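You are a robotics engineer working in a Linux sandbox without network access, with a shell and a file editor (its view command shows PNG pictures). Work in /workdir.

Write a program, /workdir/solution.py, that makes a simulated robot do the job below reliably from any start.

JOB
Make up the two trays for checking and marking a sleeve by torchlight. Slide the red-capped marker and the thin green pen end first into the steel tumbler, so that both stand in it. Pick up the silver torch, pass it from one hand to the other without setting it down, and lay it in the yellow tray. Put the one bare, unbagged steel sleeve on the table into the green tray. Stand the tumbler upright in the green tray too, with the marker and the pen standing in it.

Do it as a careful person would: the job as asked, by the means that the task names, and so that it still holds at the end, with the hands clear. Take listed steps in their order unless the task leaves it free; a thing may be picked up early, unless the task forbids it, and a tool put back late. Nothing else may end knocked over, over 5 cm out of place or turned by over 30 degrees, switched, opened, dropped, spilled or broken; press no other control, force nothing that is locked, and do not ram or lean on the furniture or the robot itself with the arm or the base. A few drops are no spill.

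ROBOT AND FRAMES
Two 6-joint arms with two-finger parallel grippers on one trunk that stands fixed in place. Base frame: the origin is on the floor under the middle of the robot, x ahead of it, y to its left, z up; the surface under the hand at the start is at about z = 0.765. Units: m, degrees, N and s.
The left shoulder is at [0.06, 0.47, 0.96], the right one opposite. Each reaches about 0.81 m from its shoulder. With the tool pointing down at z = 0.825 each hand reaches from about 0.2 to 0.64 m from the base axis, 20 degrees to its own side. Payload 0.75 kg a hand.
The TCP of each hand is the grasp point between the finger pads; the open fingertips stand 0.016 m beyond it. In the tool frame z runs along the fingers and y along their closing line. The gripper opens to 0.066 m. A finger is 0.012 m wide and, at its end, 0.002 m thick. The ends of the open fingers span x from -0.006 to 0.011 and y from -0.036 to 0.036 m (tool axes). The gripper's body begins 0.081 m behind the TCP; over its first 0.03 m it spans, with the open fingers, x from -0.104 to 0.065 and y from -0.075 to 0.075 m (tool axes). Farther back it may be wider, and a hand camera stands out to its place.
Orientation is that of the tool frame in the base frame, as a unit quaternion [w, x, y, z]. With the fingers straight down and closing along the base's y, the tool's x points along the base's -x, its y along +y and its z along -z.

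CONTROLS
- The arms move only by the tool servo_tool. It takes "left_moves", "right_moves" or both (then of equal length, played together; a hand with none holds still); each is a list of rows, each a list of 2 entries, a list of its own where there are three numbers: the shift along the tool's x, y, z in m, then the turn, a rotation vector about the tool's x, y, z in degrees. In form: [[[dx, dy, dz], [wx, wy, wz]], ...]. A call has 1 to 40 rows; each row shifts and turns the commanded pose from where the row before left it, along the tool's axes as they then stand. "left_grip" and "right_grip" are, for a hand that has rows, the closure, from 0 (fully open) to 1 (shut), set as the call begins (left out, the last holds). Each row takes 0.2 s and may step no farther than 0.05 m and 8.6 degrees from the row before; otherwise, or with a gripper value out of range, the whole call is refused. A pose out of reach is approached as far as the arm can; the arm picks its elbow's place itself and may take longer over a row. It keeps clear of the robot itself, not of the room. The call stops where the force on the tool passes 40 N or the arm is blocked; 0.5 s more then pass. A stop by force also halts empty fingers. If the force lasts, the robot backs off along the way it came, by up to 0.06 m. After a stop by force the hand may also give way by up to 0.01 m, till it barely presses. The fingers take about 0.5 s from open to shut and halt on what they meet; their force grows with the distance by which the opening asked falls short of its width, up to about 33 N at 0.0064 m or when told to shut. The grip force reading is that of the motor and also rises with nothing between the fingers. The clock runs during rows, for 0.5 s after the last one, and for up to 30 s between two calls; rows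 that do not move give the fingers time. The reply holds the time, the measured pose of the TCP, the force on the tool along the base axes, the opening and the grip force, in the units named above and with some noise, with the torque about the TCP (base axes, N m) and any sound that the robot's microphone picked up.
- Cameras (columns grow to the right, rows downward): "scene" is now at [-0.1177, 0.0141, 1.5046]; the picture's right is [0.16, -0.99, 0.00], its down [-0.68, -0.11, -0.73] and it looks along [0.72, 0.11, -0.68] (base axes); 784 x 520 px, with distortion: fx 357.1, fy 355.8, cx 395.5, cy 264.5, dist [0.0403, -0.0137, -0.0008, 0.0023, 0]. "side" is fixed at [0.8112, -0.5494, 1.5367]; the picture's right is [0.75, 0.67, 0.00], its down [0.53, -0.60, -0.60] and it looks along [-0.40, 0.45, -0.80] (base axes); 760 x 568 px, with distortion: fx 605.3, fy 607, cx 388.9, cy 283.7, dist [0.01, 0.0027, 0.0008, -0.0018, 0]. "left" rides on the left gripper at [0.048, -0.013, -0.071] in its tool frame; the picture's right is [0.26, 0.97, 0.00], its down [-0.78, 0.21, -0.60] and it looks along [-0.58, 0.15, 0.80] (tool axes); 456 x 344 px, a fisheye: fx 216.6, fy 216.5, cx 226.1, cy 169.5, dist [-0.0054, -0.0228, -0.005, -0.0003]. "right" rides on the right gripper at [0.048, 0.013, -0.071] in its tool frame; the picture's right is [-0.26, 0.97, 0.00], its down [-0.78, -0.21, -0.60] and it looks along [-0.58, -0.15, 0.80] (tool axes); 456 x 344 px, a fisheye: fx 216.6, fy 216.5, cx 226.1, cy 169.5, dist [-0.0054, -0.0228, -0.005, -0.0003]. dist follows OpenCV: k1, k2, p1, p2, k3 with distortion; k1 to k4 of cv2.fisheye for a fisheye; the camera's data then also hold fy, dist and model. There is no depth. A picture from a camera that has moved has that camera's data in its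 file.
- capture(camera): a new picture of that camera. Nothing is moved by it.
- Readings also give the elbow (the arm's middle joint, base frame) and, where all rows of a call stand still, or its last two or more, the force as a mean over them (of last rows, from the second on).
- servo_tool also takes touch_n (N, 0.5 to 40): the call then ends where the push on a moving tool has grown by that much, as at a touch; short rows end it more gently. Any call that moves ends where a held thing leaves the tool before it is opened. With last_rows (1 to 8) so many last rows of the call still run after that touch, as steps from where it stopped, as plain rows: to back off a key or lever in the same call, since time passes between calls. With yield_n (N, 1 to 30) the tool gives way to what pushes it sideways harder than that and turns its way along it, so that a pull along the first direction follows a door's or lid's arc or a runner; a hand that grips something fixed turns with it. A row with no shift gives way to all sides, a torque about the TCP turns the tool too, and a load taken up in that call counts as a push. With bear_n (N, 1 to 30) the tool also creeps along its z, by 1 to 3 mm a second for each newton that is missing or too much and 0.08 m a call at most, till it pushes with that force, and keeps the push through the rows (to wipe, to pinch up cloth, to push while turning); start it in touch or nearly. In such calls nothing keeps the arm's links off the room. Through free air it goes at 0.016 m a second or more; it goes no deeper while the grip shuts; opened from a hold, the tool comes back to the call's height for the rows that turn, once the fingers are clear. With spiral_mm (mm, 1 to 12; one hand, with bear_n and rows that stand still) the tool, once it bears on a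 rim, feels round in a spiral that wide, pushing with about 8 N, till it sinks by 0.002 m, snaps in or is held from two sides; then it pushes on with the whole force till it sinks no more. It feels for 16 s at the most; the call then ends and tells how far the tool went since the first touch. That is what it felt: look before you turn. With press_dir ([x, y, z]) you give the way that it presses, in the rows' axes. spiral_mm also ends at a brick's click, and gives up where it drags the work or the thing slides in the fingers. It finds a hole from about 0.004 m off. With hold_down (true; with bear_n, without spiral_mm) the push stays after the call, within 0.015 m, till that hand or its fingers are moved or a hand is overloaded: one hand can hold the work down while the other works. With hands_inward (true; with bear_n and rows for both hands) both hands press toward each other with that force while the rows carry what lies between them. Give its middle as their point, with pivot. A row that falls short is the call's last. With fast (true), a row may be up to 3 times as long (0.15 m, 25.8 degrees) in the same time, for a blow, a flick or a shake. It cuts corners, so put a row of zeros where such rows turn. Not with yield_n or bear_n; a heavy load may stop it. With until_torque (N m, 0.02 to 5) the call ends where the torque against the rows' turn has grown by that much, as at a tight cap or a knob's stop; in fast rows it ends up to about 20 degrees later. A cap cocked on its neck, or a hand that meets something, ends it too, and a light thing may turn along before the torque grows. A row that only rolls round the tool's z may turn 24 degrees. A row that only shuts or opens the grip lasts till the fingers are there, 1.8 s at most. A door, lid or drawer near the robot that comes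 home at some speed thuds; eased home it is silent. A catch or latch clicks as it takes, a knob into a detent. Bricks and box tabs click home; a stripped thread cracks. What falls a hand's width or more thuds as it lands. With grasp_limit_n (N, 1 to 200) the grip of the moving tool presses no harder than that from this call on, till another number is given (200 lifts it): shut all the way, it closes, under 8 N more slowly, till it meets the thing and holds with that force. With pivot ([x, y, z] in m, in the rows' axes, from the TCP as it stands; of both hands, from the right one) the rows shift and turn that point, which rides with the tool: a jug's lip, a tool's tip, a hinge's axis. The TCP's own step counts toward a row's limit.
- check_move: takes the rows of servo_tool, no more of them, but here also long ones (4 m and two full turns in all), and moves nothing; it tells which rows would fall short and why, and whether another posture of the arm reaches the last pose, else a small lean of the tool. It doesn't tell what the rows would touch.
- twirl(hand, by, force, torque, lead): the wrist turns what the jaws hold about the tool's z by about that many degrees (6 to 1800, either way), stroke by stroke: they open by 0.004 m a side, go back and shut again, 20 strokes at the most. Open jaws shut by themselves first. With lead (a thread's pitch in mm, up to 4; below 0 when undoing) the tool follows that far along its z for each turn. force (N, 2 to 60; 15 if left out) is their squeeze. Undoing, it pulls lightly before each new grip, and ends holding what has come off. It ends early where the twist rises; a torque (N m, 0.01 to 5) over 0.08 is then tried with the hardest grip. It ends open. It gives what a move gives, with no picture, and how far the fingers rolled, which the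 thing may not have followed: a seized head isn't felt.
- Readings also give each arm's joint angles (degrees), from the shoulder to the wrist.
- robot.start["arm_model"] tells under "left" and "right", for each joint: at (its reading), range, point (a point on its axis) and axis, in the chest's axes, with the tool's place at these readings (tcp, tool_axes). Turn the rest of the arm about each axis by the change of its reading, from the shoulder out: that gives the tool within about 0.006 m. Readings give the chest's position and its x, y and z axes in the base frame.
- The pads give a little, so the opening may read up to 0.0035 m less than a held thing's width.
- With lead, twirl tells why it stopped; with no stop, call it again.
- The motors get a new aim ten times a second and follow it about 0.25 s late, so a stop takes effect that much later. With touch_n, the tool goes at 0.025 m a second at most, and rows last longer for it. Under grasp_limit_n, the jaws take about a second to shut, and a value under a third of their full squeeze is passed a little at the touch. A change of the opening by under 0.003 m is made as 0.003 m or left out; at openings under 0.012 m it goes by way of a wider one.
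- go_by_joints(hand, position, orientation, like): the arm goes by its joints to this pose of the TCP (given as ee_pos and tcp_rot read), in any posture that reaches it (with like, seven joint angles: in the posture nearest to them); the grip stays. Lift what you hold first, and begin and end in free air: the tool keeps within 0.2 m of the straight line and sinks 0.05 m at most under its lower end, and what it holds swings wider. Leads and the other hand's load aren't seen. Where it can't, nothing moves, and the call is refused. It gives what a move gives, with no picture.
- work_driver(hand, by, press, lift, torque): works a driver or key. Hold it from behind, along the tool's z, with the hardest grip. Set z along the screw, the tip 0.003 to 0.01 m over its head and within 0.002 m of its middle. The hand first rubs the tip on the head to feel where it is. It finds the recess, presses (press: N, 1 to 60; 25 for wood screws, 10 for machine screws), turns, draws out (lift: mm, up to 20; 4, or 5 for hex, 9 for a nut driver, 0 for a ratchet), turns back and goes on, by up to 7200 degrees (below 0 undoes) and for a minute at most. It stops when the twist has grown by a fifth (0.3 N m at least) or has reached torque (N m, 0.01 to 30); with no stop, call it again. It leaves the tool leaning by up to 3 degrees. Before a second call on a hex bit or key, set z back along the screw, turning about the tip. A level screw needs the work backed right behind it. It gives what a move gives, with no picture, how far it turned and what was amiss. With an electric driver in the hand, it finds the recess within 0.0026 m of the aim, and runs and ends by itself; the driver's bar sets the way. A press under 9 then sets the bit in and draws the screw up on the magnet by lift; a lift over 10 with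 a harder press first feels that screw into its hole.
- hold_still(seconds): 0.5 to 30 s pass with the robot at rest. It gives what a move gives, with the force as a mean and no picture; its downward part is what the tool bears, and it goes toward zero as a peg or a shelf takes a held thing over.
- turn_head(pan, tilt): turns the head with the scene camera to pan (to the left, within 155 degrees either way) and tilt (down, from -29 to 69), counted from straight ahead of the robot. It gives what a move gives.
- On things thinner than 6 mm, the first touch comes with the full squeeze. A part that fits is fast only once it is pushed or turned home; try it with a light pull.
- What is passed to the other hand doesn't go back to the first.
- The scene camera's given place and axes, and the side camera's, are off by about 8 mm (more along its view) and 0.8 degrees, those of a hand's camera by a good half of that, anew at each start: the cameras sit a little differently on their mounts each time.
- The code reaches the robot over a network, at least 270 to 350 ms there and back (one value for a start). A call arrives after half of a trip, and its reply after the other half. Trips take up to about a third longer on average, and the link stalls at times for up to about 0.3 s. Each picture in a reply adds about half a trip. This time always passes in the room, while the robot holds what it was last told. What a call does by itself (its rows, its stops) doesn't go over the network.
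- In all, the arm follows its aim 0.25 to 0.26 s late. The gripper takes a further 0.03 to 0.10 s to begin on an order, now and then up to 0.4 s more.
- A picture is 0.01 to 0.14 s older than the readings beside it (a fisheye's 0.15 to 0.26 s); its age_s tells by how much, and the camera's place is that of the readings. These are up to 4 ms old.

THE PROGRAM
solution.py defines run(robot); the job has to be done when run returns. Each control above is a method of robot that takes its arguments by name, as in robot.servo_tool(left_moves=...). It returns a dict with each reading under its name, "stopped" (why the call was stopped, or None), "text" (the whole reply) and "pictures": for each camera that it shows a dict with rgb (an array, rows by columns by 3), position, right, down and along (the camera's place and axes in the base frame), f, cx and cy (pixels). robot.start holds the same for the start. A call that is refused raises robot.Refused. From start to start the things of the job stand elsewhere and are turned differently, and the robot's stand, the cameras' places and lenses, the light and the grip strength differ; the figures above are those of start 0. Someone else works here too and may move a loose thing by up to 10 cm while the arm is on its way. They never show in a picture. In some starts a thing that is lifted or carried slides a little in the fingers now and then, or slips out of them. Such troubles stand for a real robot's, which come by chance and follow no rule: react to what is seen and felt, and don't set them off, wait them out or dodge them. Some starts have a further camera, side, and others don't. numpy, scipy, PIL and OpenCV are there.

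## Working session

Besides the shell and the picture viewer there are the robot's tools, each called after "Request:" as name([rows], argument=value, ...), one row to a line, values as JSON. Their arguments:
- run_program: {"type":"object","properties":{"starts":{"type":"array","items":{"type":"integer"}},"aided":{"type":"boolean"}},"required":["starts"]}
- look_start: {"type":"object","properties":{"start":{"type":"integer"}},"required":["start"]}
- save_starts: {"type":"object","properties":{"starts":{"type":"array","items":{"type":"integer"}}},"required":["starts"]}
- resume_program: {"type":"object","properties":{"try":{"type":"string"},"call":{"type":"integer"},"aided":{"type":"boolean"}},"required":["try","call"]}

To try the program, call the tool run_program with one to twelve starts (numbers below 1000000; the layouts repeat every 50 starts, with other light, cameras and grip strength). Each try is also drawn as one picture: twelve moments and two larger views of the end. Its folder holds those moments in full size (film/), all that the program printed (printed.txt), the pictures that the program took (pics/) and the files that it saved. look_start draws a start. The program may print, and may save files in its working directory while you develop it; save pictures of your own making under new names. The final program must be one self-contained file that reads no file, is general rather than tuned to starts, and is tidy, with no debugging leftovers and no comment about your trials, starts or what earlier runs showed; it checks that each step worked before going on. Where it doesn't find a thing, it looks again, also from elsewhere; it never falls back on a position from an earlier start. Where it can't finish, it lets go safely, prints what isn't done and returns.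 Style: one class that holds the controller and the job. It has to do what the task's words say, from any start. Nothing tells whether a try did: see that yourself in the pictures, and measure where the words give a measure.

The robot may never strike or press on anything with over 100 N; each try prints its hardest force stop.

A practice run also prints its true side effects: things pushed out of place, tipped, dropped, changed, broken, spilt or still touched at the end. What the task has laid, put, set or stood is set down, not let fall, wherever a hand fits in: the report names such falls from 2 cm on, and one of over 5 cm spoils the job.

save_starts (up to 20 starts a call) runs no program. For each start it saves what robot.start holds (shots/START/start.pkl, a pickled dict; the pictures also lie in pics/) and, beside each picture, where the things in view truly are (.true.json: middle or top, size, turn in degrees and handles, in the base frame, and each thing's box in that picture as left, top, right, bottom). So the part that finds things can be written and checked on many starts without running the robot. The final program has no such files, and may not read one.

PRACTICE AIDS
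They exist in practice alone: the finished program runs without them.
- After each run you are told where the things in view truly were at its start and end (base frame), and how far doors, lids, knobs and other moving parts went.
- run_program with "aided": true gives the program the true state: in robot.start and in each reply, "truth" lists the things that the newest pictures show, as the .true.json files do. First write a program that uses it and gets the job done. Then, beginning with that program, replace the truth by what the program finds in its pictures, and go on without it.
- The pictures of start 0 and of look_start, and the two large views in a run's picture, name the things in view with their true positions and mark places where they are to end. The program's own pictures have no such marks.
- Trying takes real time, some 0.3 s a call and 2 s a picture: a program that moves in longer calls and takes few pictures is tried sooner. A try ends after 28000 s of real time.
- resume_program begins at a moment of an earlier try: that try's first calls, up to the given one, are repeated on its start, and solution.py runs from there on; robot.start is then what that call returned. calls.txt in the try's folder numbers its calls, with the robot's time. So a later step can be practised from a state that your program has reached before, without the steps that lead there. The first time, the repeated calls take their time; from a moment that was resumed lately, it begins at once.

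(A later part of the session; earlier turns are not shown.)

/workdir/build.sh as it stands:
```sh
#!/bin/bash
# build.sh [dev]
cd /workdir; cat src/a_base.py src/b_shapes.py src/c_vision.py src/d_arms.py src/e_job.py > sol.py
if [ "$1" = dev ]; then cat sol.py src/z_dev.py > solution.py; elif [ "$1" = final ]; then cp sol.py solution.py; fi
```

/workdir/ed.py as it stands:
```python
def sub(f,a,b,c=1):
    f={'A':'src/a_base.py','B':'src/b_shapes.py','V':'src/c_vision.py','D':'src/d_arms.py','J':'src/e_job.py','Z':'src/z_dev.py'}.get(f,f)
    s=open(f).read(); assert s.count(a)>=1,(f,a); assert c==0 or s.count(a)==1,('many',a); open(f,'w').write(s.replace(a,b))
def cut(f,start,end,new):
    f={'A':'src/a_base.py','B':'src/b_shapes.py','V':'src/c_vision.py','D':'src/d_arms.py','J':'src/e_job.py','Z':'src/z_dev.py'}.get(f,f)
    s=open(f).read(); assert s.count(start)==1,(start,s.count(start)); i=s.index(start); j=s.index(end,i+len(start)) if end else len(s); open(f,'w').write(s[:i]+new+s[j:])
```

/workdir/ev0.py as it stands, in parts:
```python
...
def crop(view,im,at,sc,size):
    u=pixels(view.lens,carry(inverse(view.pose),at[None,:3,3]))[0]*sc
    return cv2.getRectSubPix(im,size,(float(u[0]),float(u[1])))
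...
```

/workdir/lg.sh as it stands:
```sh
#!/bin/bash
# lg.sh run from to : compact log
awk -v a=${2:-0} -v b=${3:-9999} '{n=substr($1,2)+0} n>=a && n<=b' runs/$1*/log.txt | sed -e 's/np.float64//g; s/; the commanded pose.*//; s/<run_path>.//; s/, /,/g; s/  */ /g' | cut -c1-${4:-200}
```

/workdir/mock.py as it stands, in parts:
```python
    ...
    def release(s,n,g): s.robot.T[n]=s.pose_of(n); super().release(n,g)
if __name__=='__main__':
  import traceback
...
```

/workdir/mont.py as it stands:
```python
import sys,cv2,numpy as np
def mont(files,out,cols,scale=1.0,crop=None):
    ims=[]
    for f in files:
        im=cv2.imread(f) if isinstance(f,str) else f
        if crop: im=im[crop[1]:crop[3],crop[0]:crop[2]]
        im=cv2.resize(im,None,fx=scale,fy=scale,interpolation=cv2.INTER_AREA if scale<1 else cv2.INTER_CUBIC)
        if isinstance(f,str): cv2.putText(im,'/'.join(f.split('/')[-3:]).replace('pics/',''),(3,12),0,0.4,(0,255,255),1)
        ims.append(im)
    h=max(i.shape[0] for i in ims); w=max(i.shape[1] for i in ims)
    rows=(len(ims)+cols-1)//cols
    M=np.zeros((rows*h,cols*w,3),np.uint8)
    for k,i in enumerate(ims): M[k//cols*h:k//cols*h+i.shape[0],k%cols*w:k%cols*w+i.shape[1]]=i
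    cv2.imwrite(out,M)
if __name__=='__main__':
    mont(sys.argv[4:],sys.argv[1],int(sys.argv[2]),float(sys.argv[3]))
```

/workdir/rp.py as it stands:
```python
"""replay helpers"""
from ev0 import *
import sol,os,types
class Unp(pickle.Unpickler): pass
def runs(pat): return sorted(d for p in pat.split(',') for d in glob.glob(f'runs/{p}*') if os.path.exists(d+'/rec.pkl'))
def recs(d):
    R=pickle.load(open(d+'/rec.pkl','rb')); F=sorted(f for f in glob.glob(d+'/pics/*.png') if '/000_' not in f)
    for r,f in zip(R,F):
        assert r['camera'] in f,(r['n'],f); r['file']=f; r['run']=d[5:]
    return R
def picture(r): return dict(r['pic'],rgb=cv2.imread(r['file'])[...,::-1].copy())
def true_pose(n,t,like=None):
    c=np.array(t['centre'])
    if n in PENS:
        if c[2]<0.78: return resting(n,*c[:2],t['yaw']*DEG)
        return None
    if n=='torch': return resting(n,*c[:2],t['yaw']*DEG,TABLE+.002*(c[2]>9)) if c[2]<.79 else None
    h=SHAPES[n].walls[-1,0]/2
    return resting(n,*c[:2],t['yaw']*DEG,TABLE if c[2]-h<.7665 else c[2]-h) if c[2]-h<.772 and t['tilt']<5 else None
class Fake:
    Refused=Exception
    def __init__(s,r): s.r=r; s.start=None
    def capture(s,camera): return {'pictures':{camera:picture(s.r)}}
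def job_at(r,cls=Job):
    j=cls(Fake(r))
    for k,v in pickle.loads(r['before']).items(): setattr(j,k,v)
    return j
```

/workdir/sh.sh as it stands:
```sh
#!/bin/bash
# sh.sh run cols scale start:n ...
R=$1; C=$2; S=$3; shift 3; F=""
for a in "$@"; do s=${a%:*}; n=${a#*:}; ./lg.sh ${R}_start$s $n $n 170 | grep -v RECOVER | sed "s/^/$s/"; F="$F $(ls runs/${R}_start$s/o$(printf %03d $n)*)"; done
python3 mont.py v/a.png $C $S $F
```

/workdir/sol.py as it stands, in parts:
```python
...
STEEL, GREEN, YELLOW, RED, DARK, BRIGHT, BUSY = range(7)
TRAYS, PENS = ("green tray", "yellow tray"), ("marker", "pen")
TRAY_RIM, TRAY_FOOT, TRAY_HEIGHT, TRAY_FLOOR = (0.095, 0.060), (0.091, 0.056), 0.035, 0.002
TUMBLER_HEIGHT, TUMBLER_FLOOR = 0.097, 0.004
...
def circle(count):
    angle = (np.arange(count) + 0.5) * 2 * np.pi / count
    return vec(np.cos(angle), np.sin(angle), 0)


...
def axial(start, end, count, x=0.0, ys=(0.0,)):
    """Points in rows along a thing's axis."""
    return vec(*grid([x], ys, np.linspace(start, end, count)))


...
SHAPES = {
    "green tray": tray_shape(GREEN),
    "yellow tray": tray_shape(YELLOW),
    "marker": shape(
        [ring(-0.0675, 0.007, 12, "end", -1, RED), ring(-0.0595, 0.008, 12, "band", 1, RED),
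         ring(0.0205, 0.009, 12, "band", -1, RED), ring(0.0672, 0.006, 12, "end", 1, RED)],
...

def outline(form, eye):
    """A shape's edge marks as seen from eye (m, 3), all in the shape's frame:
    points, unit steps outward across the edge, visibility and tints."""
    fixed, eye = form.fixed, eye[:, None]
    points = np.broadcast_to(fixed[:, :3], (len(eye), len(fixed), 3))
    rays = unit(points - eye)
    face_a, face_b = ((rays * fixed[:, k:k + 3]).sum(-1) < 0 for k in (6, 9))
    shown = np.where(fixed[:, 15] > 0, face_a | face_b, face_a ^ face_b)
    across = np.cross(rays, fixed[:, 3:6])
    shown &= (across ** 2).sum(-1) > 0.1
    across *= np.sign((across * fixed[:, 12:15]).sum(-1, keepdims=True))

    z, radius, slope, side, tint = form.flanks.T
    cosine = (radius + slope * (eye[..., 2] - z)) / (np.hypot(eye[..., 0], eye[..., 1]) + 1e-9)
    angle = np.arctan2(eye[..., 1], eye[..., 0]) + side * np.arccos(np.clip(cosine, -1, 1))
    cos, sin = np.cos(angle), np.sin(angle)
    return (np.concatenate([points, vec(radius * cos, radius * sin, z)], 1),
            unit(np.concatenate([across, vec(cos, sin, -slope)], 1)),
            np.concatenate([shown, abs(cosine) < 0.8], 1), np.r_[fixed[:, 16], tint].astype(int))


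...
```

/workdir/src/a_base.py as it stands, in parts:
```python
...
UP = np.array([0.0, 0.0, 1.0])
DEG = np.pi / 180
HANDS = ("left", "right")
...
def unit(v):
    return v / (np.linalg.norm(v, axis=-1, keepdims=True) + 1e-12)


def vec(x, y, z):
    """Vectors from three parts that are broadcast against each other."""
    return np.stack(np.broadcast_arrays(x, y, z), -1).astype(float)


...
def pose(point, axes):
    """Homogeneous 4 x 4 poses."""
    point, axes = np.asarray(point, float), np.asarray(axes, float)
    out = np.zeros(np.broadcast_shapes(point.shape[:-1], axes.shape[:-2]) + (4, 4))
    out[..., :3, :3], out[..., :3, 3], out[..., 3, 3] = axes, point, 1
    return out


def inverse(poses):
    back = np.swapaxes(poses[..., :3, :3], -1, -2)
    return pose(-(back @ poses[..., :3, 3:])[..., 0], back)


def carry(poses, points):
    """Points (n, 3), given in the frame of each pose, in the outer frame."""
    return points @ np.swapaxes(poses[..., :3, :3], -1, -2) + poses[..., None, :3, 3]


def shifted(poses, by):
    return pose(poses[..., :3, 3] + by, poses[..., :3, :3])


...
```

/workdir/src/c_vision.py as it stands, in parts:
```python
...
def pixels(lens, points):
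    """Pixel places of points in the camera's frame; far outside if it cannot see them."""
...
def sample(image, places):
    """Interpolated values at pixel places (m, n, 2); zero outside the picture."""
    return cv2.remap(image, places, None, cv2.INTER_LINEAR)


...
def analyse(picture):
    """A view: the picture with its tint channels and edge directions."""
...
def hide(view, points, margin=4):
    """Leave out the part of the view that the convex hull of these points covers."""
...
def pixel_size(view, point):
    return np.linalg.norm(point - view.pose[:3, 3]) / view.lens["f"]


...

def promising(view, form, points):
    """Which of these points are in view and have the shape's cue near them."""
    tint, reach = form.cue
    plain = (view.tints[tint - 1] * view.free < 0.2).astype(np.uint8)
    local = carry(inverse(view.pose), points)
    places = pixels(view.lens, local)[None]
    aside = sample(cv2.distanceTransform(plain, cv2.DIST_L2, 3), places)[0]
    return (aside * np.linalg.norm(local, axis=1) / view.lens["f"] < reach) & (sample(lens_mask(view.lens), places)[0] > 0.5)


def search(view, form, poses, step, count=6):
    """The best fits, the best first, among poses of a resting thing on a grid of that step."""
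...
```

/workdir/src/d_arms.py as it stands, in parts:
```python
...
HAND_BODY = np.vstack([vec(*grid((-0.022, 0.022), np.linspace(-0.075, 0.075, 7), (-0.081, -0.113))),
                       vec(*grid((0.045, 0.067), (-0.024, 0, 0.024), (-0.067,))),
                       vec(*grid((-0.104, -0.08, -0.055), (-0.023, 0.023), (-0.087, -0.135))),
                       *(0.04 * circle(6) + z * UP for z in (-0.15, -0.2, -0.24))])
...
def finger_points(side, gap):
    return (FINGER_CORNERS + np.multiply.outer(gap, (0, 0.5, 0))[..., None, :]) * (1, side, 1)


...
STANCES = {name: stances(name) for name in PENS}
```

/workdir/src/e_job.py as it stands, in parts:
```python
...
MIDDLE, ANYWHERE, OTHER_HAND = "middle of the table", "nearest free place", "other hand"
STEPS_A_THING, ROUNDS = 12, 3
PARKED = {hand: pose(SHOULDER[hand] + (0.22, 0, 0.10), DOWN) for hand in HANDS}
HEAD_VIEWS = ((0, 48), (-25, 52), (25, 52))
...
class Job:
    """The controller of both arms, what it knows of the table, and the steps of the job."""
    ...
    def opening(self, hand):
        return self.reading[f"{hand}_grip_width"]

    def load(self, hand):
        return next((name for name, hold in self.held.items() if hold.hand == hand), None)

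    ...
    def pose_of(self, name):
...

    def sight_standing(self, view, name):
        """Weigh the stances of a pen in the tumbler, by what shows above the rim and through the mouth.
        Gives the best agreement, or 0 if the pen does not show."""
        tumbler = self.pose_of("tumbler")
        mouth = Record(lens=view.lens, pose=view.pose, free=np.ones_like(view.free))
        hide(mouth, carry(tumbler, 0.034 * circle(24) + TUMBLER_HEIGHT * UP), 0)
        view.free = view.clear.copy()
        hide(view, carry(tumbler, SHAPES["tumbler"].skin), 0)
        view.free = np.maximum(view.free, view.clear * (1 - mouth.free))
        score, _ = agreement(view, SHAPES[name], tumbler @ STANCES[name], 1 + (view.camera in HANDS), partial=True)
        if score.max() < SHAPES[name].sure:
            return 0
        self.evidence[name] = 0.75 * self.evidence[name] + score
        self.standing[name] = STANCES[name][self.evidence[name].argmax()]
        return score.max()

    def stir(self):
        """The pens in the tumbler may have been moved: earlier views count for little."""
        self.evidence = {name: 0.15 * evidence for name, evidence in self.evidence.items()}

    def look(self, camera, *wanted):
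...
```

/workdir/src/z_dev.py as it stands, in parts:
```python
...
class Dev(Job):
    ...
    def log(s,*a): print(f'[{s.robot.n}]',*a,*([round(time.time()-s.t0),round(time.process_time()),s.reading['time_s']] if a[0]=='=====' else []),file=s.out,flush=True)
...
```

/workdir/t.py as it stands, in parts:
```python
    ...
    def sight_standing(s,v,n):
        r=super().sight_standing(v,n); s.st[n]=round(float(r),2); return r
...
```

Request:
run_program(starts=[50,52], aided=true)

```text
start 50: the program ran to its end; ended at 646 s after 259 calls; force stops 0; side effects: none; picture: runs/011_start50/film.png
truly, at the start (base frame, m): marker pen middle [0.386, -0.253, 0.774], turned 135.0 degrees; tumbler top [0.651, -0.092, 0.769], turned -68.0 degrees; pen middle [0.391, -0.148, 0.77], turned 0.0 degrees; torch middle [0.396, 0.131, 0.787], turned 70.0 degrees; yellow sample tray top [0.565, -0.316, 0.767], turned -79.0 degrees; bare steel sleeve middle [0.411, -0.067, 0.782], turned -111.0 degrees; green bore-ok tray top [0.56, 0.12, 0.767], turned 90.0 degrees; steel tumbler middle [0.651, -0.092, 0.814], turned -68.0 degrees; yellow sample tray middle [0.565, -0.316, 0.782], turned -79.0 degrees; green bore-ok tray middle [0.56, 0.12, 0.782], turned 90.0 degrees; bagged steel sleeve middle [0.714, -0.289, 0.783], turned -172.0 degrees; bagged steel sleeve middle [0.74, -0.215, 0.783], turned -70.0 degrees; bagged steel sleeve middle [0.713, -0.365, 0.783], turned 112.0 degrees; bagged steel sleeve middle [0.715, 0.16, 0.785], turned 130.0 degrees; bagged steel sleeve middle [0.703, -0.445, 0.783], turned 34.0 degrees; milky bag middle [0.716, 0.178, 0.767]
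truly, at the end (base frame, m): marker pen middle [0.567, 0.06, 0.837], turned 107.0 degrees; tumbler top [0.57, 0.073, 0.773], turned -24.0 degrees; pen middle [0.583, 0.079, 0.836], turned -107.0 degrees; torch middle [0.565, -0.315, 0.785], turned -78.0 degrees; yellow sample tray top [0.561, -0.316, 0.767], turned -78.0 degrees; bare steel sleeve middle [0.562, 0.159, 0.786], turned -73.0 degrees; green bore-ok tray top [0.561, 0.119, 0.767], turned 90.0 degrees; steel tumbler middle [0.57, 0.073, 0.818], turned -24.0 degrees; lid middle [0.5, -0.82, 1.013], turned 90.0 degrees; yellow sample tray middle [0.561, -0.316, 0.782], turned -78.0 degrees
Setback: the sleeve met something on its way down.
Setback: the sleeve met something on its way down.
Setback: the sleeve met something on its way down.
Setback: the right hand closed to 0.016 m on the tumbler.
Setback: the right hand closed to 0.014 m on the tumbler.
Setback: the left hand closed to 0.019 m on the tumbler.
Setback: the left hand closed to 0.019 m on the tumbler.
Done: both trays are made up.

start 52: the program ran to its end; ended at 583 s after 222 calls; force stops 0; side effects: none; picture: runs/011_start52/film.png
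truly, at the start (base frame, m): marker pen middle [0.495, -0.18, 0.774], turned 114.0 degrees; tumbler top [0.615, 0.119, 0.769], turned 83.0 degrees; pen middle [0.367, -0.057, 0.77], turned 105.0 degrees; torch middle [0.449, 0.232, 0.787], turned 155.0 degrees; yellow sample tray top [0.62, -0.15, 0.767], turned 90.0 degrees; bare steel sleeve middle [0.46, 0.036, 0.782], turned 99.0 degrees; green bore-ok tray top [0.61, 0.27, 0.767], turned 90.0 degrees; steel tumbler middle [0.615, 0.119, 0.814], turned 83.0 degrees; green bore-ok tray middle [0.61, 0.27, 0.782], turned 90.0 degrees; yellow sample tray middle [0.62, -0.15, 0.782], turned 90.0 degrees; bagged steel sleeve middle [0.765, 0.31, 0.785], turned 130.0 degrees
truly, at the end (base frame, m): marker pen middle [0.615, 0.302, 0.837], turned 45.0 degrees; tumbler top [0.62, 0.314, 0.773], turned 110.0 degrees; pen middle [0.63, 0.322, 0.837], turned 5.0 degrees; torch middle [0.642, -0.149, 0.791], turned 90.0 degrees; yellow sample tray top [0.62, -0.147, 0.767], turned 90.0 degrees; bare steel sleeve middle [0.615, 0.231, 0.786], turned 162.0 degrees; green bore-ok tray top [0.61, 0.27, 0.767], turned 90.0 degrees; steel tumbler middle [0.62, 0.314, 0.818], turned 110.0 degrees; lid middle [0.55, -0.67, 1.013], turned 90.0 degrees; green water bottle middle [0.55, -0.67, 0.891], turned 90.0 degrees
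Setback: the pen has come down beside the tumbler.
Setback: the left hand was stopped in row 10 (left hand): the held thing left the tool; the commanded pose is now the measured one.
Setback: the left hand closed to 0.011 m on the tumbler.
Setback: the left hand closed to 0.013 m on the tumbler.
Done: both trays are made up.
```

```bash
cd /workdir && cat > sm.py <<'E'
# summary of a run: per look, errors of the wanted thing
import sys,re,glob
for d in sorted(sum([glob.glob(f'runs/{p}*') for p in sys.argv[1].split(',')],[])):
    print('==',d[5:]); out=[]; want=None
    for l in open(d+'/log.txt'):
        m=re.match(r'\[(\d+)\] (.*)',l)
        if not m: continue
        n,t=m.groups(); t=t.strip()
        if t.startswith('====='): out.append('\n'+t.split()[1]+':')
        elif t.startswith('RECOVER'): out.append(f'!!{n} {t[8:60]};')
        elif t.startswith('LOOK'): cam=t.split()[1][0]; want=re.findall(r"'([a-z ]+)'",t); out.append(f'{n}{cam}')
        elif t.startswith('pressed'): e=re.search(r'err \[(.*?)\]',t).group(1).split(', '); out.append(f'P({float(e[2]):.0f})')
        elif ' MISS ' in t and any(t.startswith(w) for w in want): out[-1]+='x'+t[:3]
        elif 'est-true' in t and cam!='s' and (want and t.startswith(want[0]) or 'held' in t):
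            e=[float(v) for v in re.search(r'est-true \[(.*?)\]',t).group(1).split(',')]; out[-1]+=('h' if 'held' in t else '')+'[%.0f,%.0f,%.0f]'%tuple(e)
    print(' '.join(out).replace('-0,','0,').replace('-0]','0]'))
E
python3 sm.py 011
```

```text
== 011_start50
4s 
marker: 5s 7r[2,1,0] 9r[2,0,0] P(1) 17rh[-2,-2,2] 19rh[2,-5,4][3,-6,0] P(4) 24rh[4,-3,3][2,-6,0] 29r[4,0,0] 31s 
pen: 32s 34r[0,1,0] 36r[0,2,0] P(2) 44rh[-1,1,1] 46r[1,-2,0]h[3,-1,3] P(5) 51r[1,-4,0]h[4,-5,76] 56r[1,-4,0] 58s 
torch: 59s 61l[-1,2,-3] 63l[-4,3,-3] 65l[-2,2,-3] P(-0) 70lh[1,3,0] 72lh[-3,0,1] 74rh[-2,-1,0] P(-0) 83rh[-1,-4,2] 85r[3,-3,0]h[2,-4,2] P(7) 90rxyelh[1,-7,5] 95s 
sleeve: 96s 98l[-1,-2,0] 100l[-2,-1,0] P(1) 105lh[1,-5,23] 107l[4,1,0]h[-3,5,23] P(27) !!111 the sleeve met something on its way down; 114s 116lxgreh[0,3,26] 118l[2,-1,0]h[2,-5,25] P(33) !!122 the sleeve met something on its way down; 125s P(32) !!129 the sleeve met something on its way down; 132s P(15) 141s 143l[3,4,0] 145l[2,4,0] P(-0) 150lh[2,5,1] 152l[3,0,0]h[2,5,0] P(3) 157l[6,1,0]h[-1,3,1] 162s 
tumbler: 163s 165r[2,-4,0] 167r[1,-5,0] 169r[1,-4,0] P(0) !!174 the right hand closed to 0.016 m on the tumbler; 178s 181r[1,-2,0] 183r[1,-3,0] P(1) !!188 the right hand closed to 0.014 m on the tumbler; 192s 195r[-3,-3,0] 197r[-3,-3,0] P(2) 204rh[-3,-4,1] P(4) 213s 215l[0,0,0] 217l[0,1,0] P(1) !!220 the left hand closed to 0.019 m on the tumbler; 224s 227l[-1,0,0] 229l[1,1,0] P(1) !!232 the left hand closed to 0.019 m on the tumbler; 236s 239l[-1,0,0] 241l[1,2,0] P(-0) 246lh[2,3,-4] 248l[2,0,0]h[1,2,-1] P(2) 253l[1,1,0]h[0,3,-1] 258s 259s
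== 011_start52
4s 
marker: 5s 7r[5,1,0] 9r[3,1,0] P(-1) 16rh[1,2,0] P(2) 25s 27l[2,-2,0] 29l[0,-2,0] P(-1) 36lh[0,-3,0] 38lh[-2,-2,4][0,-1,0] P(3) 42lh[0,0,3][-3,-1,0] 47l[0,0,0] 49sxmar 51lxmar[0,0,0] 53l[0,0,0] 
pen: 55s 57l[-3,-3,0] 59l[-3,-3,0] P(1) 65lh[-4,-4,-2] 68l[1,2,0]h[2,4,-2] P(-1) 72l[5,-128,0]h[-1,1,-2] !!72 the pen has come down beside the tumbler; 75s 77l[-1,4,0]h[0,3,-3] P(5) 82lxtumh[-2,1,-2] 87l[-1,2,0]xpen 89l[-2,2,0]xpen 91s 
torch: 92s 94l[-6,0,-3] 96l[-4,3,-3] P(-0) 103lh[-4,2,-1] !!104 the left hand was stopped in row 10 (left hand): the; 108sxtor 109sxtor 111s 114l[-1,5,0] 116l[-2,4,0] P(-0) 123lh[-2,4,1] 125lh[-3,5,0] 127rh[-3,5,-1] P(-1) 136rh[-3,2,-4] 138r[0,-1,0]h[-2,-1,1] P(10) 143rxyelh[-3,-1,0] 149s 
sleeve: 150s 152l[-4,2,0] 154l[-4,0,0] P(-1) 161lh[-4,1,0] 163l[-2,4,0]h[-5,1,0] P(1) 168l[-2,4,0]h[-4,1,1] 173s 
tumbler: 174s 176l[-3,4,0] 178l[-4,3,0] P(-1) !!183 the left hand closed to 0.011 m on the tumbler; 187s 190l[-2,3,0] 192l[-2,4,0] P(1) !!195 the left hand closed to 0.013 m on the tumbler; 199s 202l[-2,3,0] 204l[-2,4,0] P(-1) 209lh[-3,4,-3] 211l[-1,3,0]h[-2,4,-2] P(1) 216lxgreh[-2,3,-3] 221s 222s
```

View /workdir/runs/011_start52/film.png

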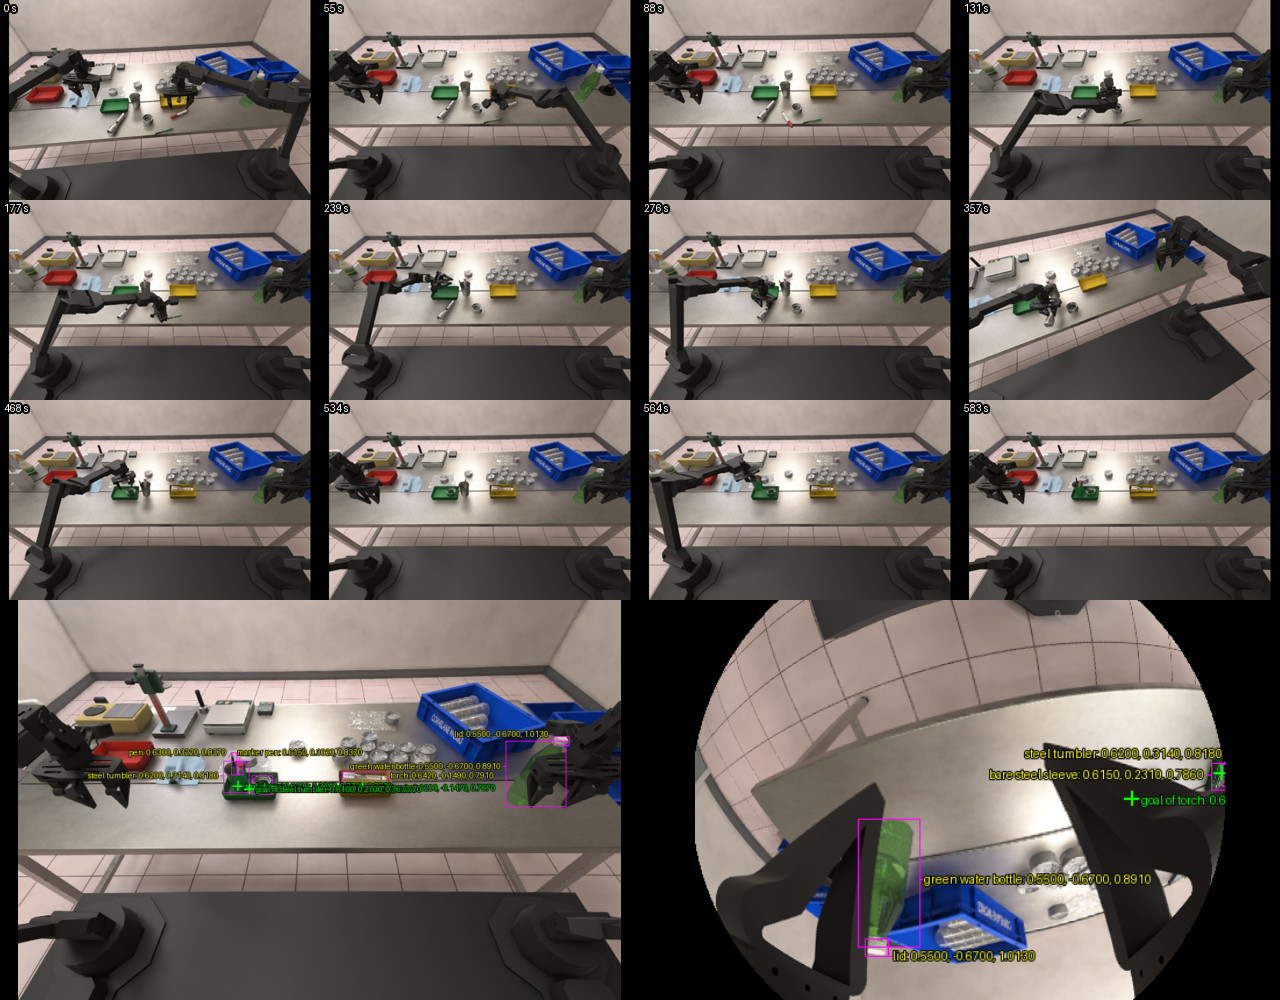

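```bash
cd /workdir && ./sh.sh 011 3 0.55 50:105 50:51 50:169 52:72 52:87 52:178 | grep -v "tray\|torch"
```

```text
50[105] LOOK left () d [-0.7,2.5,-1.7] e [1.9,-0.5,-1.0]
50[105] marker MISS [] est-true [1.0,3.0,-0.4] tilt 90
50[105] sleeve ok [(0.63,0.57,1.8),(0.63,0.28,2.6)] est-true [1.2,-5.2,23.1] tilt 2 held [-0.2,-27.9,5.5] axis [-0.571,0.0,-0.821]
50[105] pen MISS [] est-true [-9.1,16.8,3.9] tilt 98
50[51] LOOK right ('tumbler',) d [-7.7,9.5,-5.3] e [-2.0,-0.4,2.2]
50[51] marker MISS [] 0.0 est-true [0.7,-1.8,-0.5] tilt 90
50[51] tumbler ok [(0.74,0.44,0.7)] est-true [0.6,-4.1,-0.5] tilt 0
50[51] pen ok [(-0.04,0.58,1.8),(0.35,0.33,5.3)] est-true [4.5,-4.7,76.0] tilt 100 held [-26.4,-3.3,13.4] axis [0.922,-0.033,0.385]
50[169] LOOK right ('tumbler',) d [-0.8,3.2,-0.8] e [-2.3,-1.2,1.4]
50[169] marker ok [] 0.66 est-true [2.6,-1.9,0.5] tilt 90
50[169] tumbler ok [(0.56,0.84,0.8)] est-true [0.6,-4.4,-0.5] tilt 0
50[169] pen ok [] 0.39 est-true [-11.1,-3.2,3.2] tilt 98
50[169] plan_pick right tumbler middle of the table (4.98,'gap',0.026,'z',[0.61,0.28,-0.74],'x',[-0.73,-0.16,-0.67])
52[72] LOOK left ('tumbler',) d [-14.8,-12.6,-9.9] e [2.6,-3.8,-5.0]
52[72] marker MISS [] 0.0 est-true [6.3,-135.0,-0.7] tilt 89
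52[72] tumbler ok [(0.44,0.67,1.3),(0.31,0.62,0.8),(0.27,0.64,1.0),(0.43,0.68,0.3)] est-true [5.0,-127.8,-0.5] tilt 0
52[72] sleeve ok [(0.49,0.27,1.8)] est-true [-1.6,-0.3,0.5] tilt 0
52[72] pen ok [(0.44,0.13,0.3),(0.41,0.15,0.3)] est-true [-1.4,1.1,-1.7] tilt 99 held [-39.6,-0.7,27.6] axis [0.942,0.006,-0.334]
52[87] LOOK left ('tumbler','pen') d [-1.0,6.2,-1.1] e [5.1,-0.3,-4.9]
52[87] marker ok [] 0.46 est-true [7.2,-2.3,-2.6] tilt 90
52[87] tumbler ok [(0.57,1.0,1.4)] est-true [-0.8,2.4,-0.5] tilt 0
52[87] pen MISS [(0.28,0.58,0.8),(0.27,0.57,3.3),(0.14,0.6,1.3),(0.04,1.0,0.9)] 0.0 est-true [-2.6,-13.8,7.3] tilt 109
52[178] LOOK left ('tumbler',) d [-0.6,2.1,-6.6] e [6.7,-1.8,-5.4]
52[178] marker ok [] 0.62 est-true [-1.2,-1.0,-0.6] tilt 90
52[178] tumbler ok [(0.58,1.0,1.0)] est-true [-4.3,2.8,-0.5] tilt 0
52[178] sleeve ok [(0.8,1.0,3.9)] est-true [1.4,3.2,-1.5] tilt 0
52[178] pen ok [] 0.41 est-true [-22.9,-18.7,-0.4] tilt 109
```

View /workdir/v/a.png

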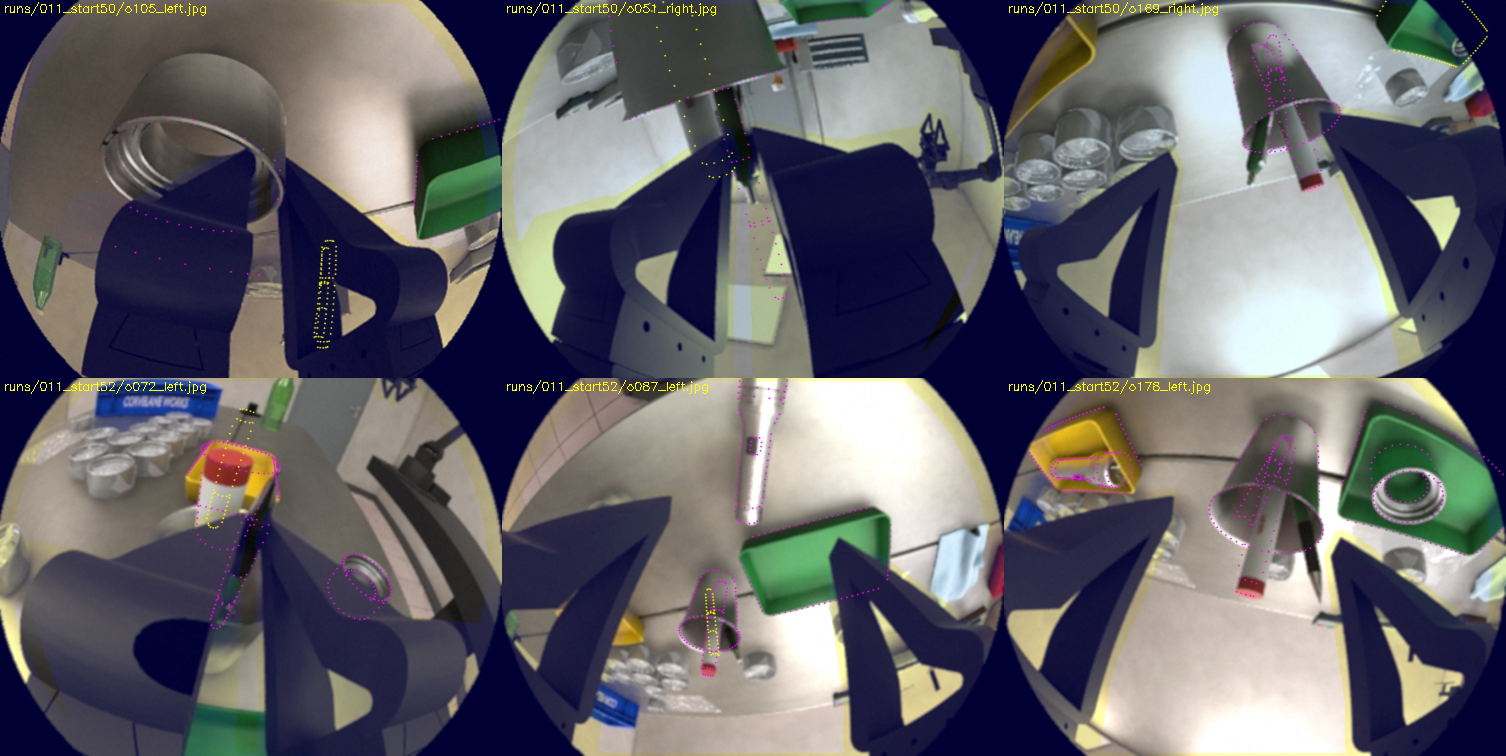

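```bash
cd /workdir && cat > st.py <<'E'
"""collect views of standing pens"""
from rp import *
out=[]
for d in runs(sys.argv[1]):
    for r in recs(d):
        T=r['truth']
        if 'tumbler' in r['seen'] and 'tumbler' in T and T['tumbler']['tilt']<10:
            P=[n for n in PENS if n in T and np.linalg.norm(np.subtract(T[n]['centre'],T['tumbler']['centre'])[:2])<.035 and 0<T[n]['centre'][2]-T['tumbler']['centre'][2]<.03]
            b=pickle.loads(r['before'])
            out.append(dict(r,before=None,inside=P,held=list(b['held']),opening={h:b.get('reading',{}).get(h+'_grip_width',.066) for h in HANDS}))
pickle.dump(out,open('stand.pkl','wb')); print(len(out),sum('pen' in r['inside'] for r in out),sum('marker' in r['inside'] for r in out))
print([r['truth']['pen'] for r in out if 'pen' in r['inside']][-1])
E
python3 st.py 009,010,011; cat ev0.py | head -30
```

```text
260 107 202
{'name': 'pen', 'centre': [0.63, 0.322, 0.837], 'size': [0.142, 0.012, 0.01], 'yaw': 5.0, 'tilt': 62, 'foot_top_z': [0.771, 0.902]}
import sys,time,json,pickle,glob
from sol import *
from mont import mont
np.set_printoptions(precision=2,suppress=True,linewidth=170)
NAMES={'marker pen':'marker','pen':'pen','torch':'torch','bare steel sleeve':'sleeve','steel tumbler':'tumbler','green bore-ok tray':'green tray','yellow sample tray':'yellow tray'}
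def truth_of(L):
    return {NAMES[t['name']]:resting(NAMES[t['name']],*(t.get('centre') or t['top'])[:2],t['yaw']*DEG) for t in L if t['name'] in NAMES}
def start_truth(s):
    T={}
    for c in('scene','left','right','side'): T.update(truth_of(json.load(open(f'shots/{s%50}/pics/000_{c}.true.json'))['things']))
    return T
def loadpic(f):
    p=json.load(open(f[:-3]+'json')); p={k:np.array(v) if isinstance(v,list) else v for k,v in p.items()}; p['rgb']=cv2.imread(f)[...,::-1].copy(); return p
def draw(view,things,sc=2,im=None,col=(255,0,255)):
    if im is None:
        im=cv2.resize(view.lens['rgb'][...,::-1],None,fx=sc,fy=sc,interpolation=cv2.INTER_CUBIC)
    for n,at in things.items():
        P=marks(view,SHAPES[n],at)[0]
        for u in pixels(view.lens,carry(inverse(view.pose)@at,P)): cv2.circle(im,tuple((((u+.5)*sc-.5)*8).round().astype(int).tolist()),8,col,-1,cv2.LINE_AA,3)
    return im
def crop(view,im,at,sc,size):
    u=pixels(view.lens,carry(inverse(view.pose),at[None,:3,3]))[0]*sc
    return cv2.getRectSubPix(im,size,(float(u[0]),float(u[1])))
def heads():
    return [(int(f.split('start')[1].split('/')[0]),f) for f in sorted(glob.glob('runs/00[78]_*/pics/*_scene.png')) if '/000_' not in f]
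```

```bash
cd /workdir && cat > st2.py <<'E'
from rp import *
S=pickle.load(open('stand.pkl','rb'))
def true_stance(r,n):
    t,u=r['truth'][n],r['truth']['tumbler']; L=SHAPES[n].walls[-1,0]; c=np.subtract(t['centre'],u['centre'])+(0,0,.0485); rad=SHAPES[n].rest[2,3]
    le=np.linspace(0,.6,200); ext=2*L*np.cos(le)+(2*.0065 if n=='marker' else .003)*np.sin(le); h=np.ptp(t['foot_top_z'])
    le=le[20:][abs(ext[20:]-h).argmin()] if h<ext[20] else .03
    best=None
    for e in(1,-1):
        d=vec(e*np.sin(le)*np.cos(t['yaw']*DEG),e*np.sin(le)*np.sin(t['yaw']*DEG),np.cos(le))
        f=np.hypot(*(c-L*d)[:2]); top=np.hypot(*(c+d*(.097-c[2])/d[2])[:2]); bad=max(f-.025+rad*.5,0)+max(top-.035+rad,0)
        if best is None or bad<best[0]: best=bad,e,d
    _,e,d=best; z=e*d; x=unit(np.cross([0,1,0.01],z))
    P=pose(c,np.array([x,np.cross(z,x),z]).T); P[:3,:3]=P[:3,:3]; return pose(0*UP,r['at']['tumbler'][:3,:3].T)@P
def rim(P): return P[...,:3,3]+P[...,:3,2]*((.097-P[...,2,3])/P[...,2,2])[...,None]
def view_of(r):
    v=analyse(picture(r)); v.pose=r['pose']; v.camera=r['camera']
    for h in HANDS:
        for side, sections in itertools.product((-1, 1), (np.s_[:32], np.s_[28:])): hide(v, carry(r['tool'][h], finger_points(side, r['opening'][h])[sections]))
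        if h!=v.camera: hide(v,carry(r['tool'][h],HAND_BODY))
    v.clear=v.free; return v
def job_of(r):
    j=Job.__new__(Job); j.pose_of=lambda n:r['at']['tumbler'] if n=='tumbler' else r['at']['tumbler']@j.standing[n]; j.standing={}; j.held={}; j.resting={'tumbler'}; j.evidence={n:np.zeros(len(STANCES[n])) for n in PENS}; return j
if __name__=='__main__':
    from collections import defaultdict
    A=defaultdict(list); crops=[]
    for r in S:
        v=view_of(r); j=job_of(r)
        for n in PENS:
            if n in r['held']: continue
            sc=j.sight_standing(v,n); k='head' if r['camera']=='scene' else 'hand'
            if n in r['inside']:
                T=true_stance(r,n); e=np.linalg.norm(rim(j.standing[n])-rim(T))*1000 if sc else -1
                A[n,k,'up' if T[2,2]>0 else 'down'].append((sc,e))
                if n=='pen' and k=='hand' and (e>8 or e<0):
                    im=cv2.resize(v.lens['rgb'][...,::-1],None,fx=3,fy=3,interpolation=cv2.INTER_CUBIC); U=r['at']['tumbler']
                    for P,col in((T,(0,255,0)),)+(((j.standing[n],(255,0,255)),) if sc else ()):
                        for u in pixels(v.lens,carry(inverse(v.pose)@U@P,axial(-.071,.071,8))): cv2.circle(im,tuple((u*3+1).astype(int).tolist()),2,col,-1)
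                    c=crop(v,im,shifted(U,.09*UP),3,(300,300)); cv2.putText(c,f"{r['run'][:3]}/{r['run'][9:]}:{r['n']} {sc:.2f}",(2,12),0,.45,(0,255,255)); crops.append(c)
            else: A[n,k,'absent'].append((sc,0))
    for k in sorted(A):
        a=np.array(A[k],float); s=a[a[:,0]>0]
        print(k,len(a),'seen',len(s),*(('score',np.percentile(s[:,0],(10,50,90)),'err',np.percentile(s[:,1],(50,75,90,100)).round()) if len(s) else ()))
    crops=crops[::max(1,len(crops)//20)][:20]; crops+=[crops[0]*0]*(-len(crops)%5)
    cv2.imwrite('v/a.png',np.vstack([np.hstack(crops[i:i+5]) for i in range(0,len(crops),5)]))
E
time python3 st2.py
```

```text
('marker', 'hand', 'absent') 15 seen 0
('marker', 'hand', 'down') 54 seen 45 score [0.46 0.6  0.69] err [ 6.  7.  9. 48.]
('marker', 'hand', 'up') 68 seen 47 score [0.44 0.52 0.66] err [ 9. 17. 26. 44.]
('marker', 'head', 'absent') 32 seen 0
('marker', 'head', 'down') 32 seen 31 score [0.44 0.54 0.62] err [5. 7. 7. 8.]
('marker', 'head', 'up') 46 seen 33 score [0.48 0.56 0.57] err [ 4.  7. 10. 14.]
('pen', 'hand', 'absent') 68 seen 13 score [0.31 0.38 0.47] err [0. 0. 0. 0.]
('pen', 'hand', 'down') 49 seen 31 score [0.33 0.38 0.45] err [14. 23. 39. 50.]
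('pen', 'hand', 'up') 16 seen 6 score [0.32 0.34 0.38] err [10. 22. 25. 25.]
('pen', 'head', 'absent') 63 seen 56 score [0.32 0.38 0.47] err [0. 0. 0. 0.]
('pen', 'head', 'down') 27 seen 25 score [0.39 0.42 0.51] err [36. 40. 54. 55.]
('pen', 'head', 'up') 13 seen 13 score [0.4  0.43 0.47] err [40. 54. 54. 55.]
real	1m16.406s
user	1m15.705s
sys	0m1.270s
```

View /workdir/v/a.png

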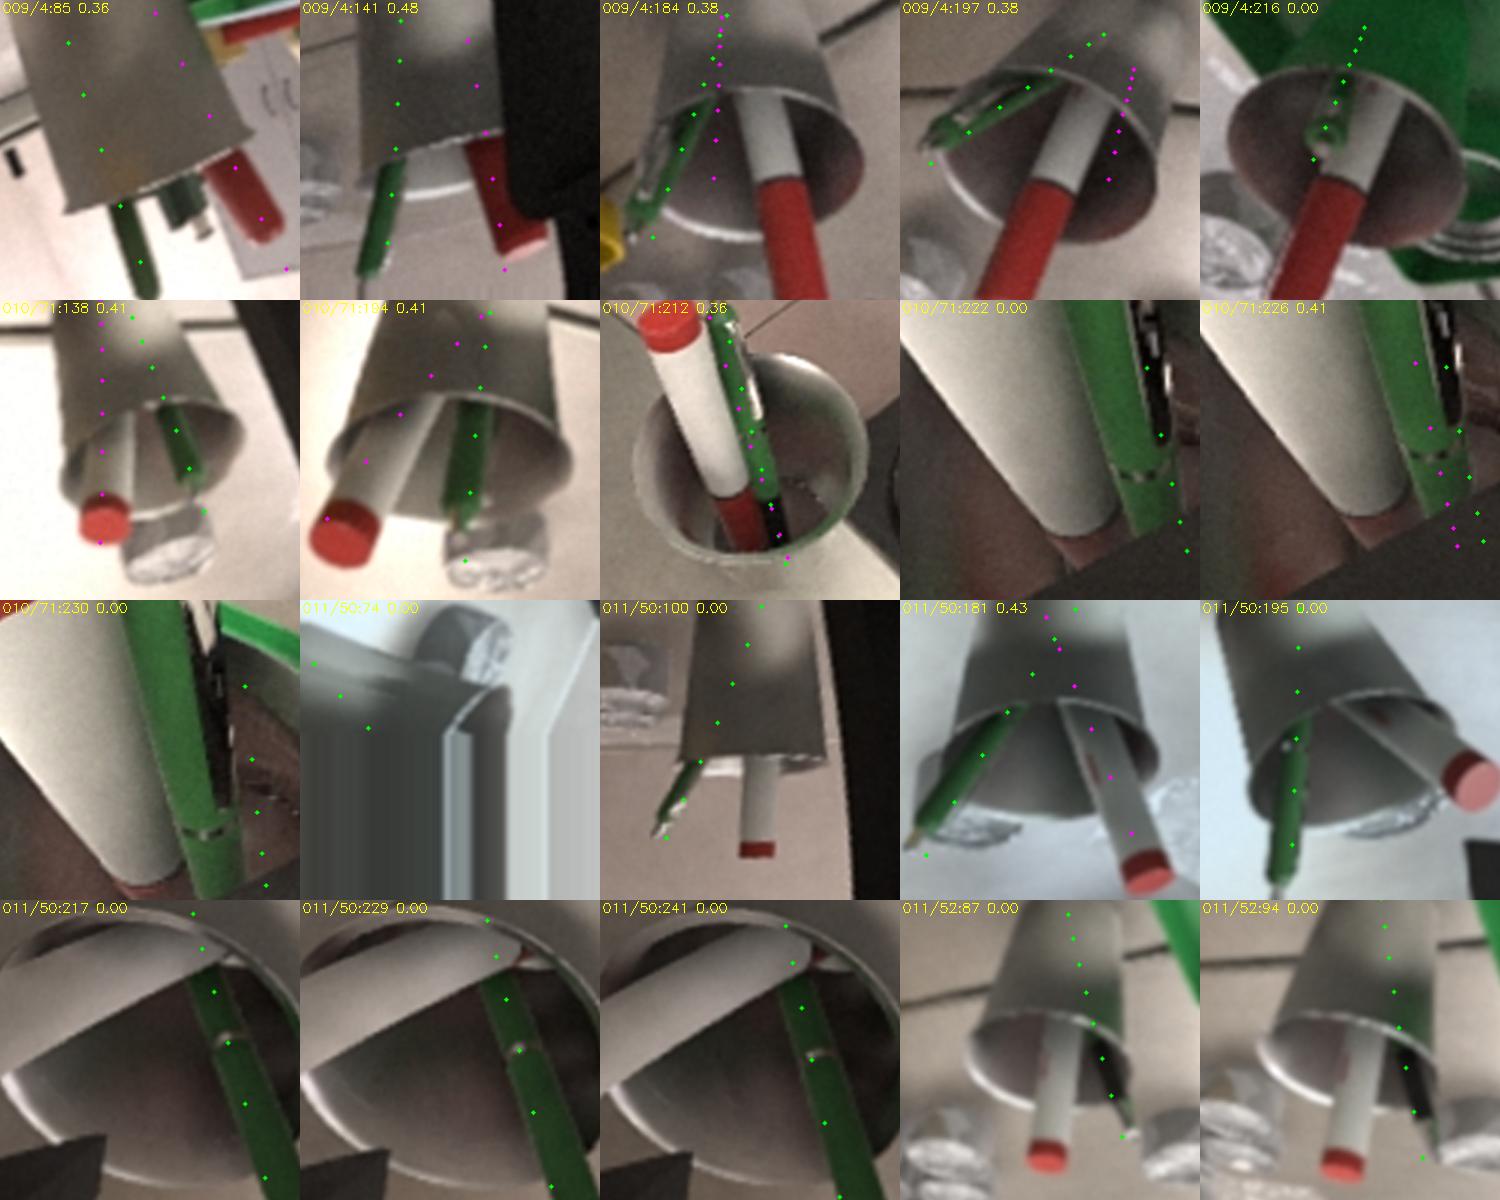

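```bash
cd /workdir && cat > t.py <<'E'
from ed import *
sub('B','TRAY_FLOOR = (0.095, 0.060), (0.091, 0.056), 0.035, 0.002','TRAY_FLOOR = (0.095, 0.060), (0.091, 0.056), 0.035, 0.004')
sub('B','''

def outline(form, eye):''','''# Stretches of the pens, about 6 mm each: place on the axis, tint and weight.
STRIPES = {
    "marker": np.array([*((z, RED, 1.5) for z in (-0.066, -0.062)), *((z, RED, 1) for z in np.linspace(0.024, 0.066, 8)),
                        *((z, BRIGHT, 0.6) for z in np.linspace(-0.055, 0.016, 12))]),
    "pen": np.array([*((z, GREEN, 1) for z in np.linspace(-0.058, 0.017, 14)), (0.057, GREEN, 0.5),
                     *((z, DARK, 0.8) for z in np.linspace(0.023, 0.050, 6))]),
}


def outline(form, eye):''')
sub('V','''def promising(view''','''def bar_evidence(view, name, poses):
    """For each pose of a pen and each of its stripes: the point, the pixel, and how much the view
    speaks for it or against it. A stripe should show its tint more than both its sides do."""
    z, tint, weight = STRIPES[name].T
    radius, tint = SHAPES[name].rest[2, 3], tint.astype(int)
    points = carry(poses, vec(0, 0, z))
    aside = 2 * radius * unit(np.cross(points - view.pose[:3, 3], poses[:, None, :3, 2]))
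    light = np.log(view.tone.max(2))
    maps = np.dstack([*view.tints[:RED], -light / 0.22, light / 0.15])
    maps = cv2.GaussianBlur(maps, (0, 0), max(0.3 * radius / pixel_size(view, points.mean((0, 1))), 0.3))
    places = [pixels(view.lens, carry(inverse(view.pose), points + side * aside)) for side in (-1, 0, 1)]
    left, middle, right = (sample(maps, at)[:, np.arange(len(z)), tint - 1] for at in places)
    ridge = np.clip(middle - np.maximum(left, right), 0, 1)
    lacking = np.where(tint <= RED, np.clip(1 - 2 * middle, 0, 1), np.where(tint == DARK, 1 - ridge, 0.3))
    return points, places[1], weight * (ridge - 0.4 * lacking)


def promising(view''')
cut('J','    def sight_standing(self','    def stir','''    def sight_standing(self, view, name):
        """Weigh the stances of a pen in the tumbler, by what shows above the rim and through the mouth.
        Gives whether the pen shows there."""
        tumbler = self.pose_of("tumbler")
        points, places, votes = bar_evidence(view, name, tumbler @ STANCES[name])
        points, eye = carry(inverse(tumbler), points), carry(inverse(tumbler), view.pose[None, :3, 3])[0]
        part = (TUMBLER_HEIGHT - points[..., 2:]) / np.maximum(eye[2] - points[..., 2:], 1e-3)
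        shown = (part[..., 0] < 0) | (np.linalg.norm((points + part * (eye - points))[..., :2], axis=-1) < 0.033)
        view.free = view.clear.copy()
        for pen in self.standing.keys() - {name}:
            hide(view, carry(self.pose_of(pen), SHAPES[pen].skin), 1)
        free = np.where(votes > 0, sample(view.clear, places), sample(view.free, places))
        score = (votes * shown * free).sum(1)
        self.last=score
        if name in self.standing or score.max() > STANDS:
            self.evidence[name] = 0.8 * self.evidence[name] + score
            self.standing[name] = STANCES[name][self.evidence[name].argmax()]
        return score.max() * (score.max() > STANDS)

''')
sub('J','STEPS_A_THING, ROUNDS = 12, 3','STEPS_A_THING, ROUNDS = 12, 3\nSTANDS = 0.01')
sub('st2.py',"A[n,k,'up' if","A[n,k,'up' if")
sub('st2.py',"if n=='pen' and k=='hand' and (e>8 or e<0):","if n==sys.argv[1] and k==sys.argv[2] and (e>9 or e<0):")
sub('st2.py',"np.percentile(s[:,0],(10,50,90))","np.percentile(s[:,0],(0,10,25,50,90,100)).round(1)")
sub('st2.py',"s=a[a[:,0]>0]","s=a[a[:,0]>(0 if k[2]=='absent' else 1.5)]")
E
python3 t.py; ./build.sh; time python3 st2.py pen hand
```

```text
('marker', 'hand', 'absent') 15 seen 10 score [0.4 0.4 0.6 0.9 2.3 3.3] err [0. 0. 0. 0.]
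('marker', 'hand', 'down') 54 seen 50 score [ 1.8  2.   2.   3.6  8.6 11.6] err [ 8. 10. 13. 21.]
('marker', 'hand', 'up') 68 seen 57 score [ 1.6  3.1  4.2  5.9 12.1 14.5] err [ 9. 13. 23. 31.]
('marker', 'head', 'absent') 32 seen 0
('marker', 'head', 'down') 32 seen 32 score [2.9 3.3 3.4 5.9 6.5 9.2] err [ 5.  6. 12. 15.]
('marker', 'head', 'up') 46 seen 46 score [ 2.3  3.6  4.1  6.1 11.  11.4] err [ 7.  9.  9. 14.]
('pen', 'hand', 'absent') 68 seen 62 score [0.1 0.9 1.8 2.9 4.7 4.8] err [0. 0. 0. 0.]
('pen', 'hand', 'down') 49 seen 47 score [ 3.4  4.8  5.7  8.2 13.5 16.6] err [ 8. 16. 27. 42.]
('pen', 'hand', 'up') 16 seen 14 score [ 1.6  4.6  4.8  5.8 13.  15.1] err [ 7. 17. 28. 53.]
('pen', 'head', 'absent') 63 seen 44 score [0.  0.4 1.1 2.3 4.2 4.8] err [0. 0. 0. 0.]
('pen', 'head', 'down') 27 seen 27 score [3.1 3.3 3.4 4.9 8.2 8.6] err [12. 22. 44. 44.]
('pen', 'head', 'up') 13 seen 13 score [5.2 5.8 5.9 6.2 8.2 8.5] err [7. 7. 7. 7.]
real	1m5.207s
user	1m4.606s
sys	0m0.667s
```

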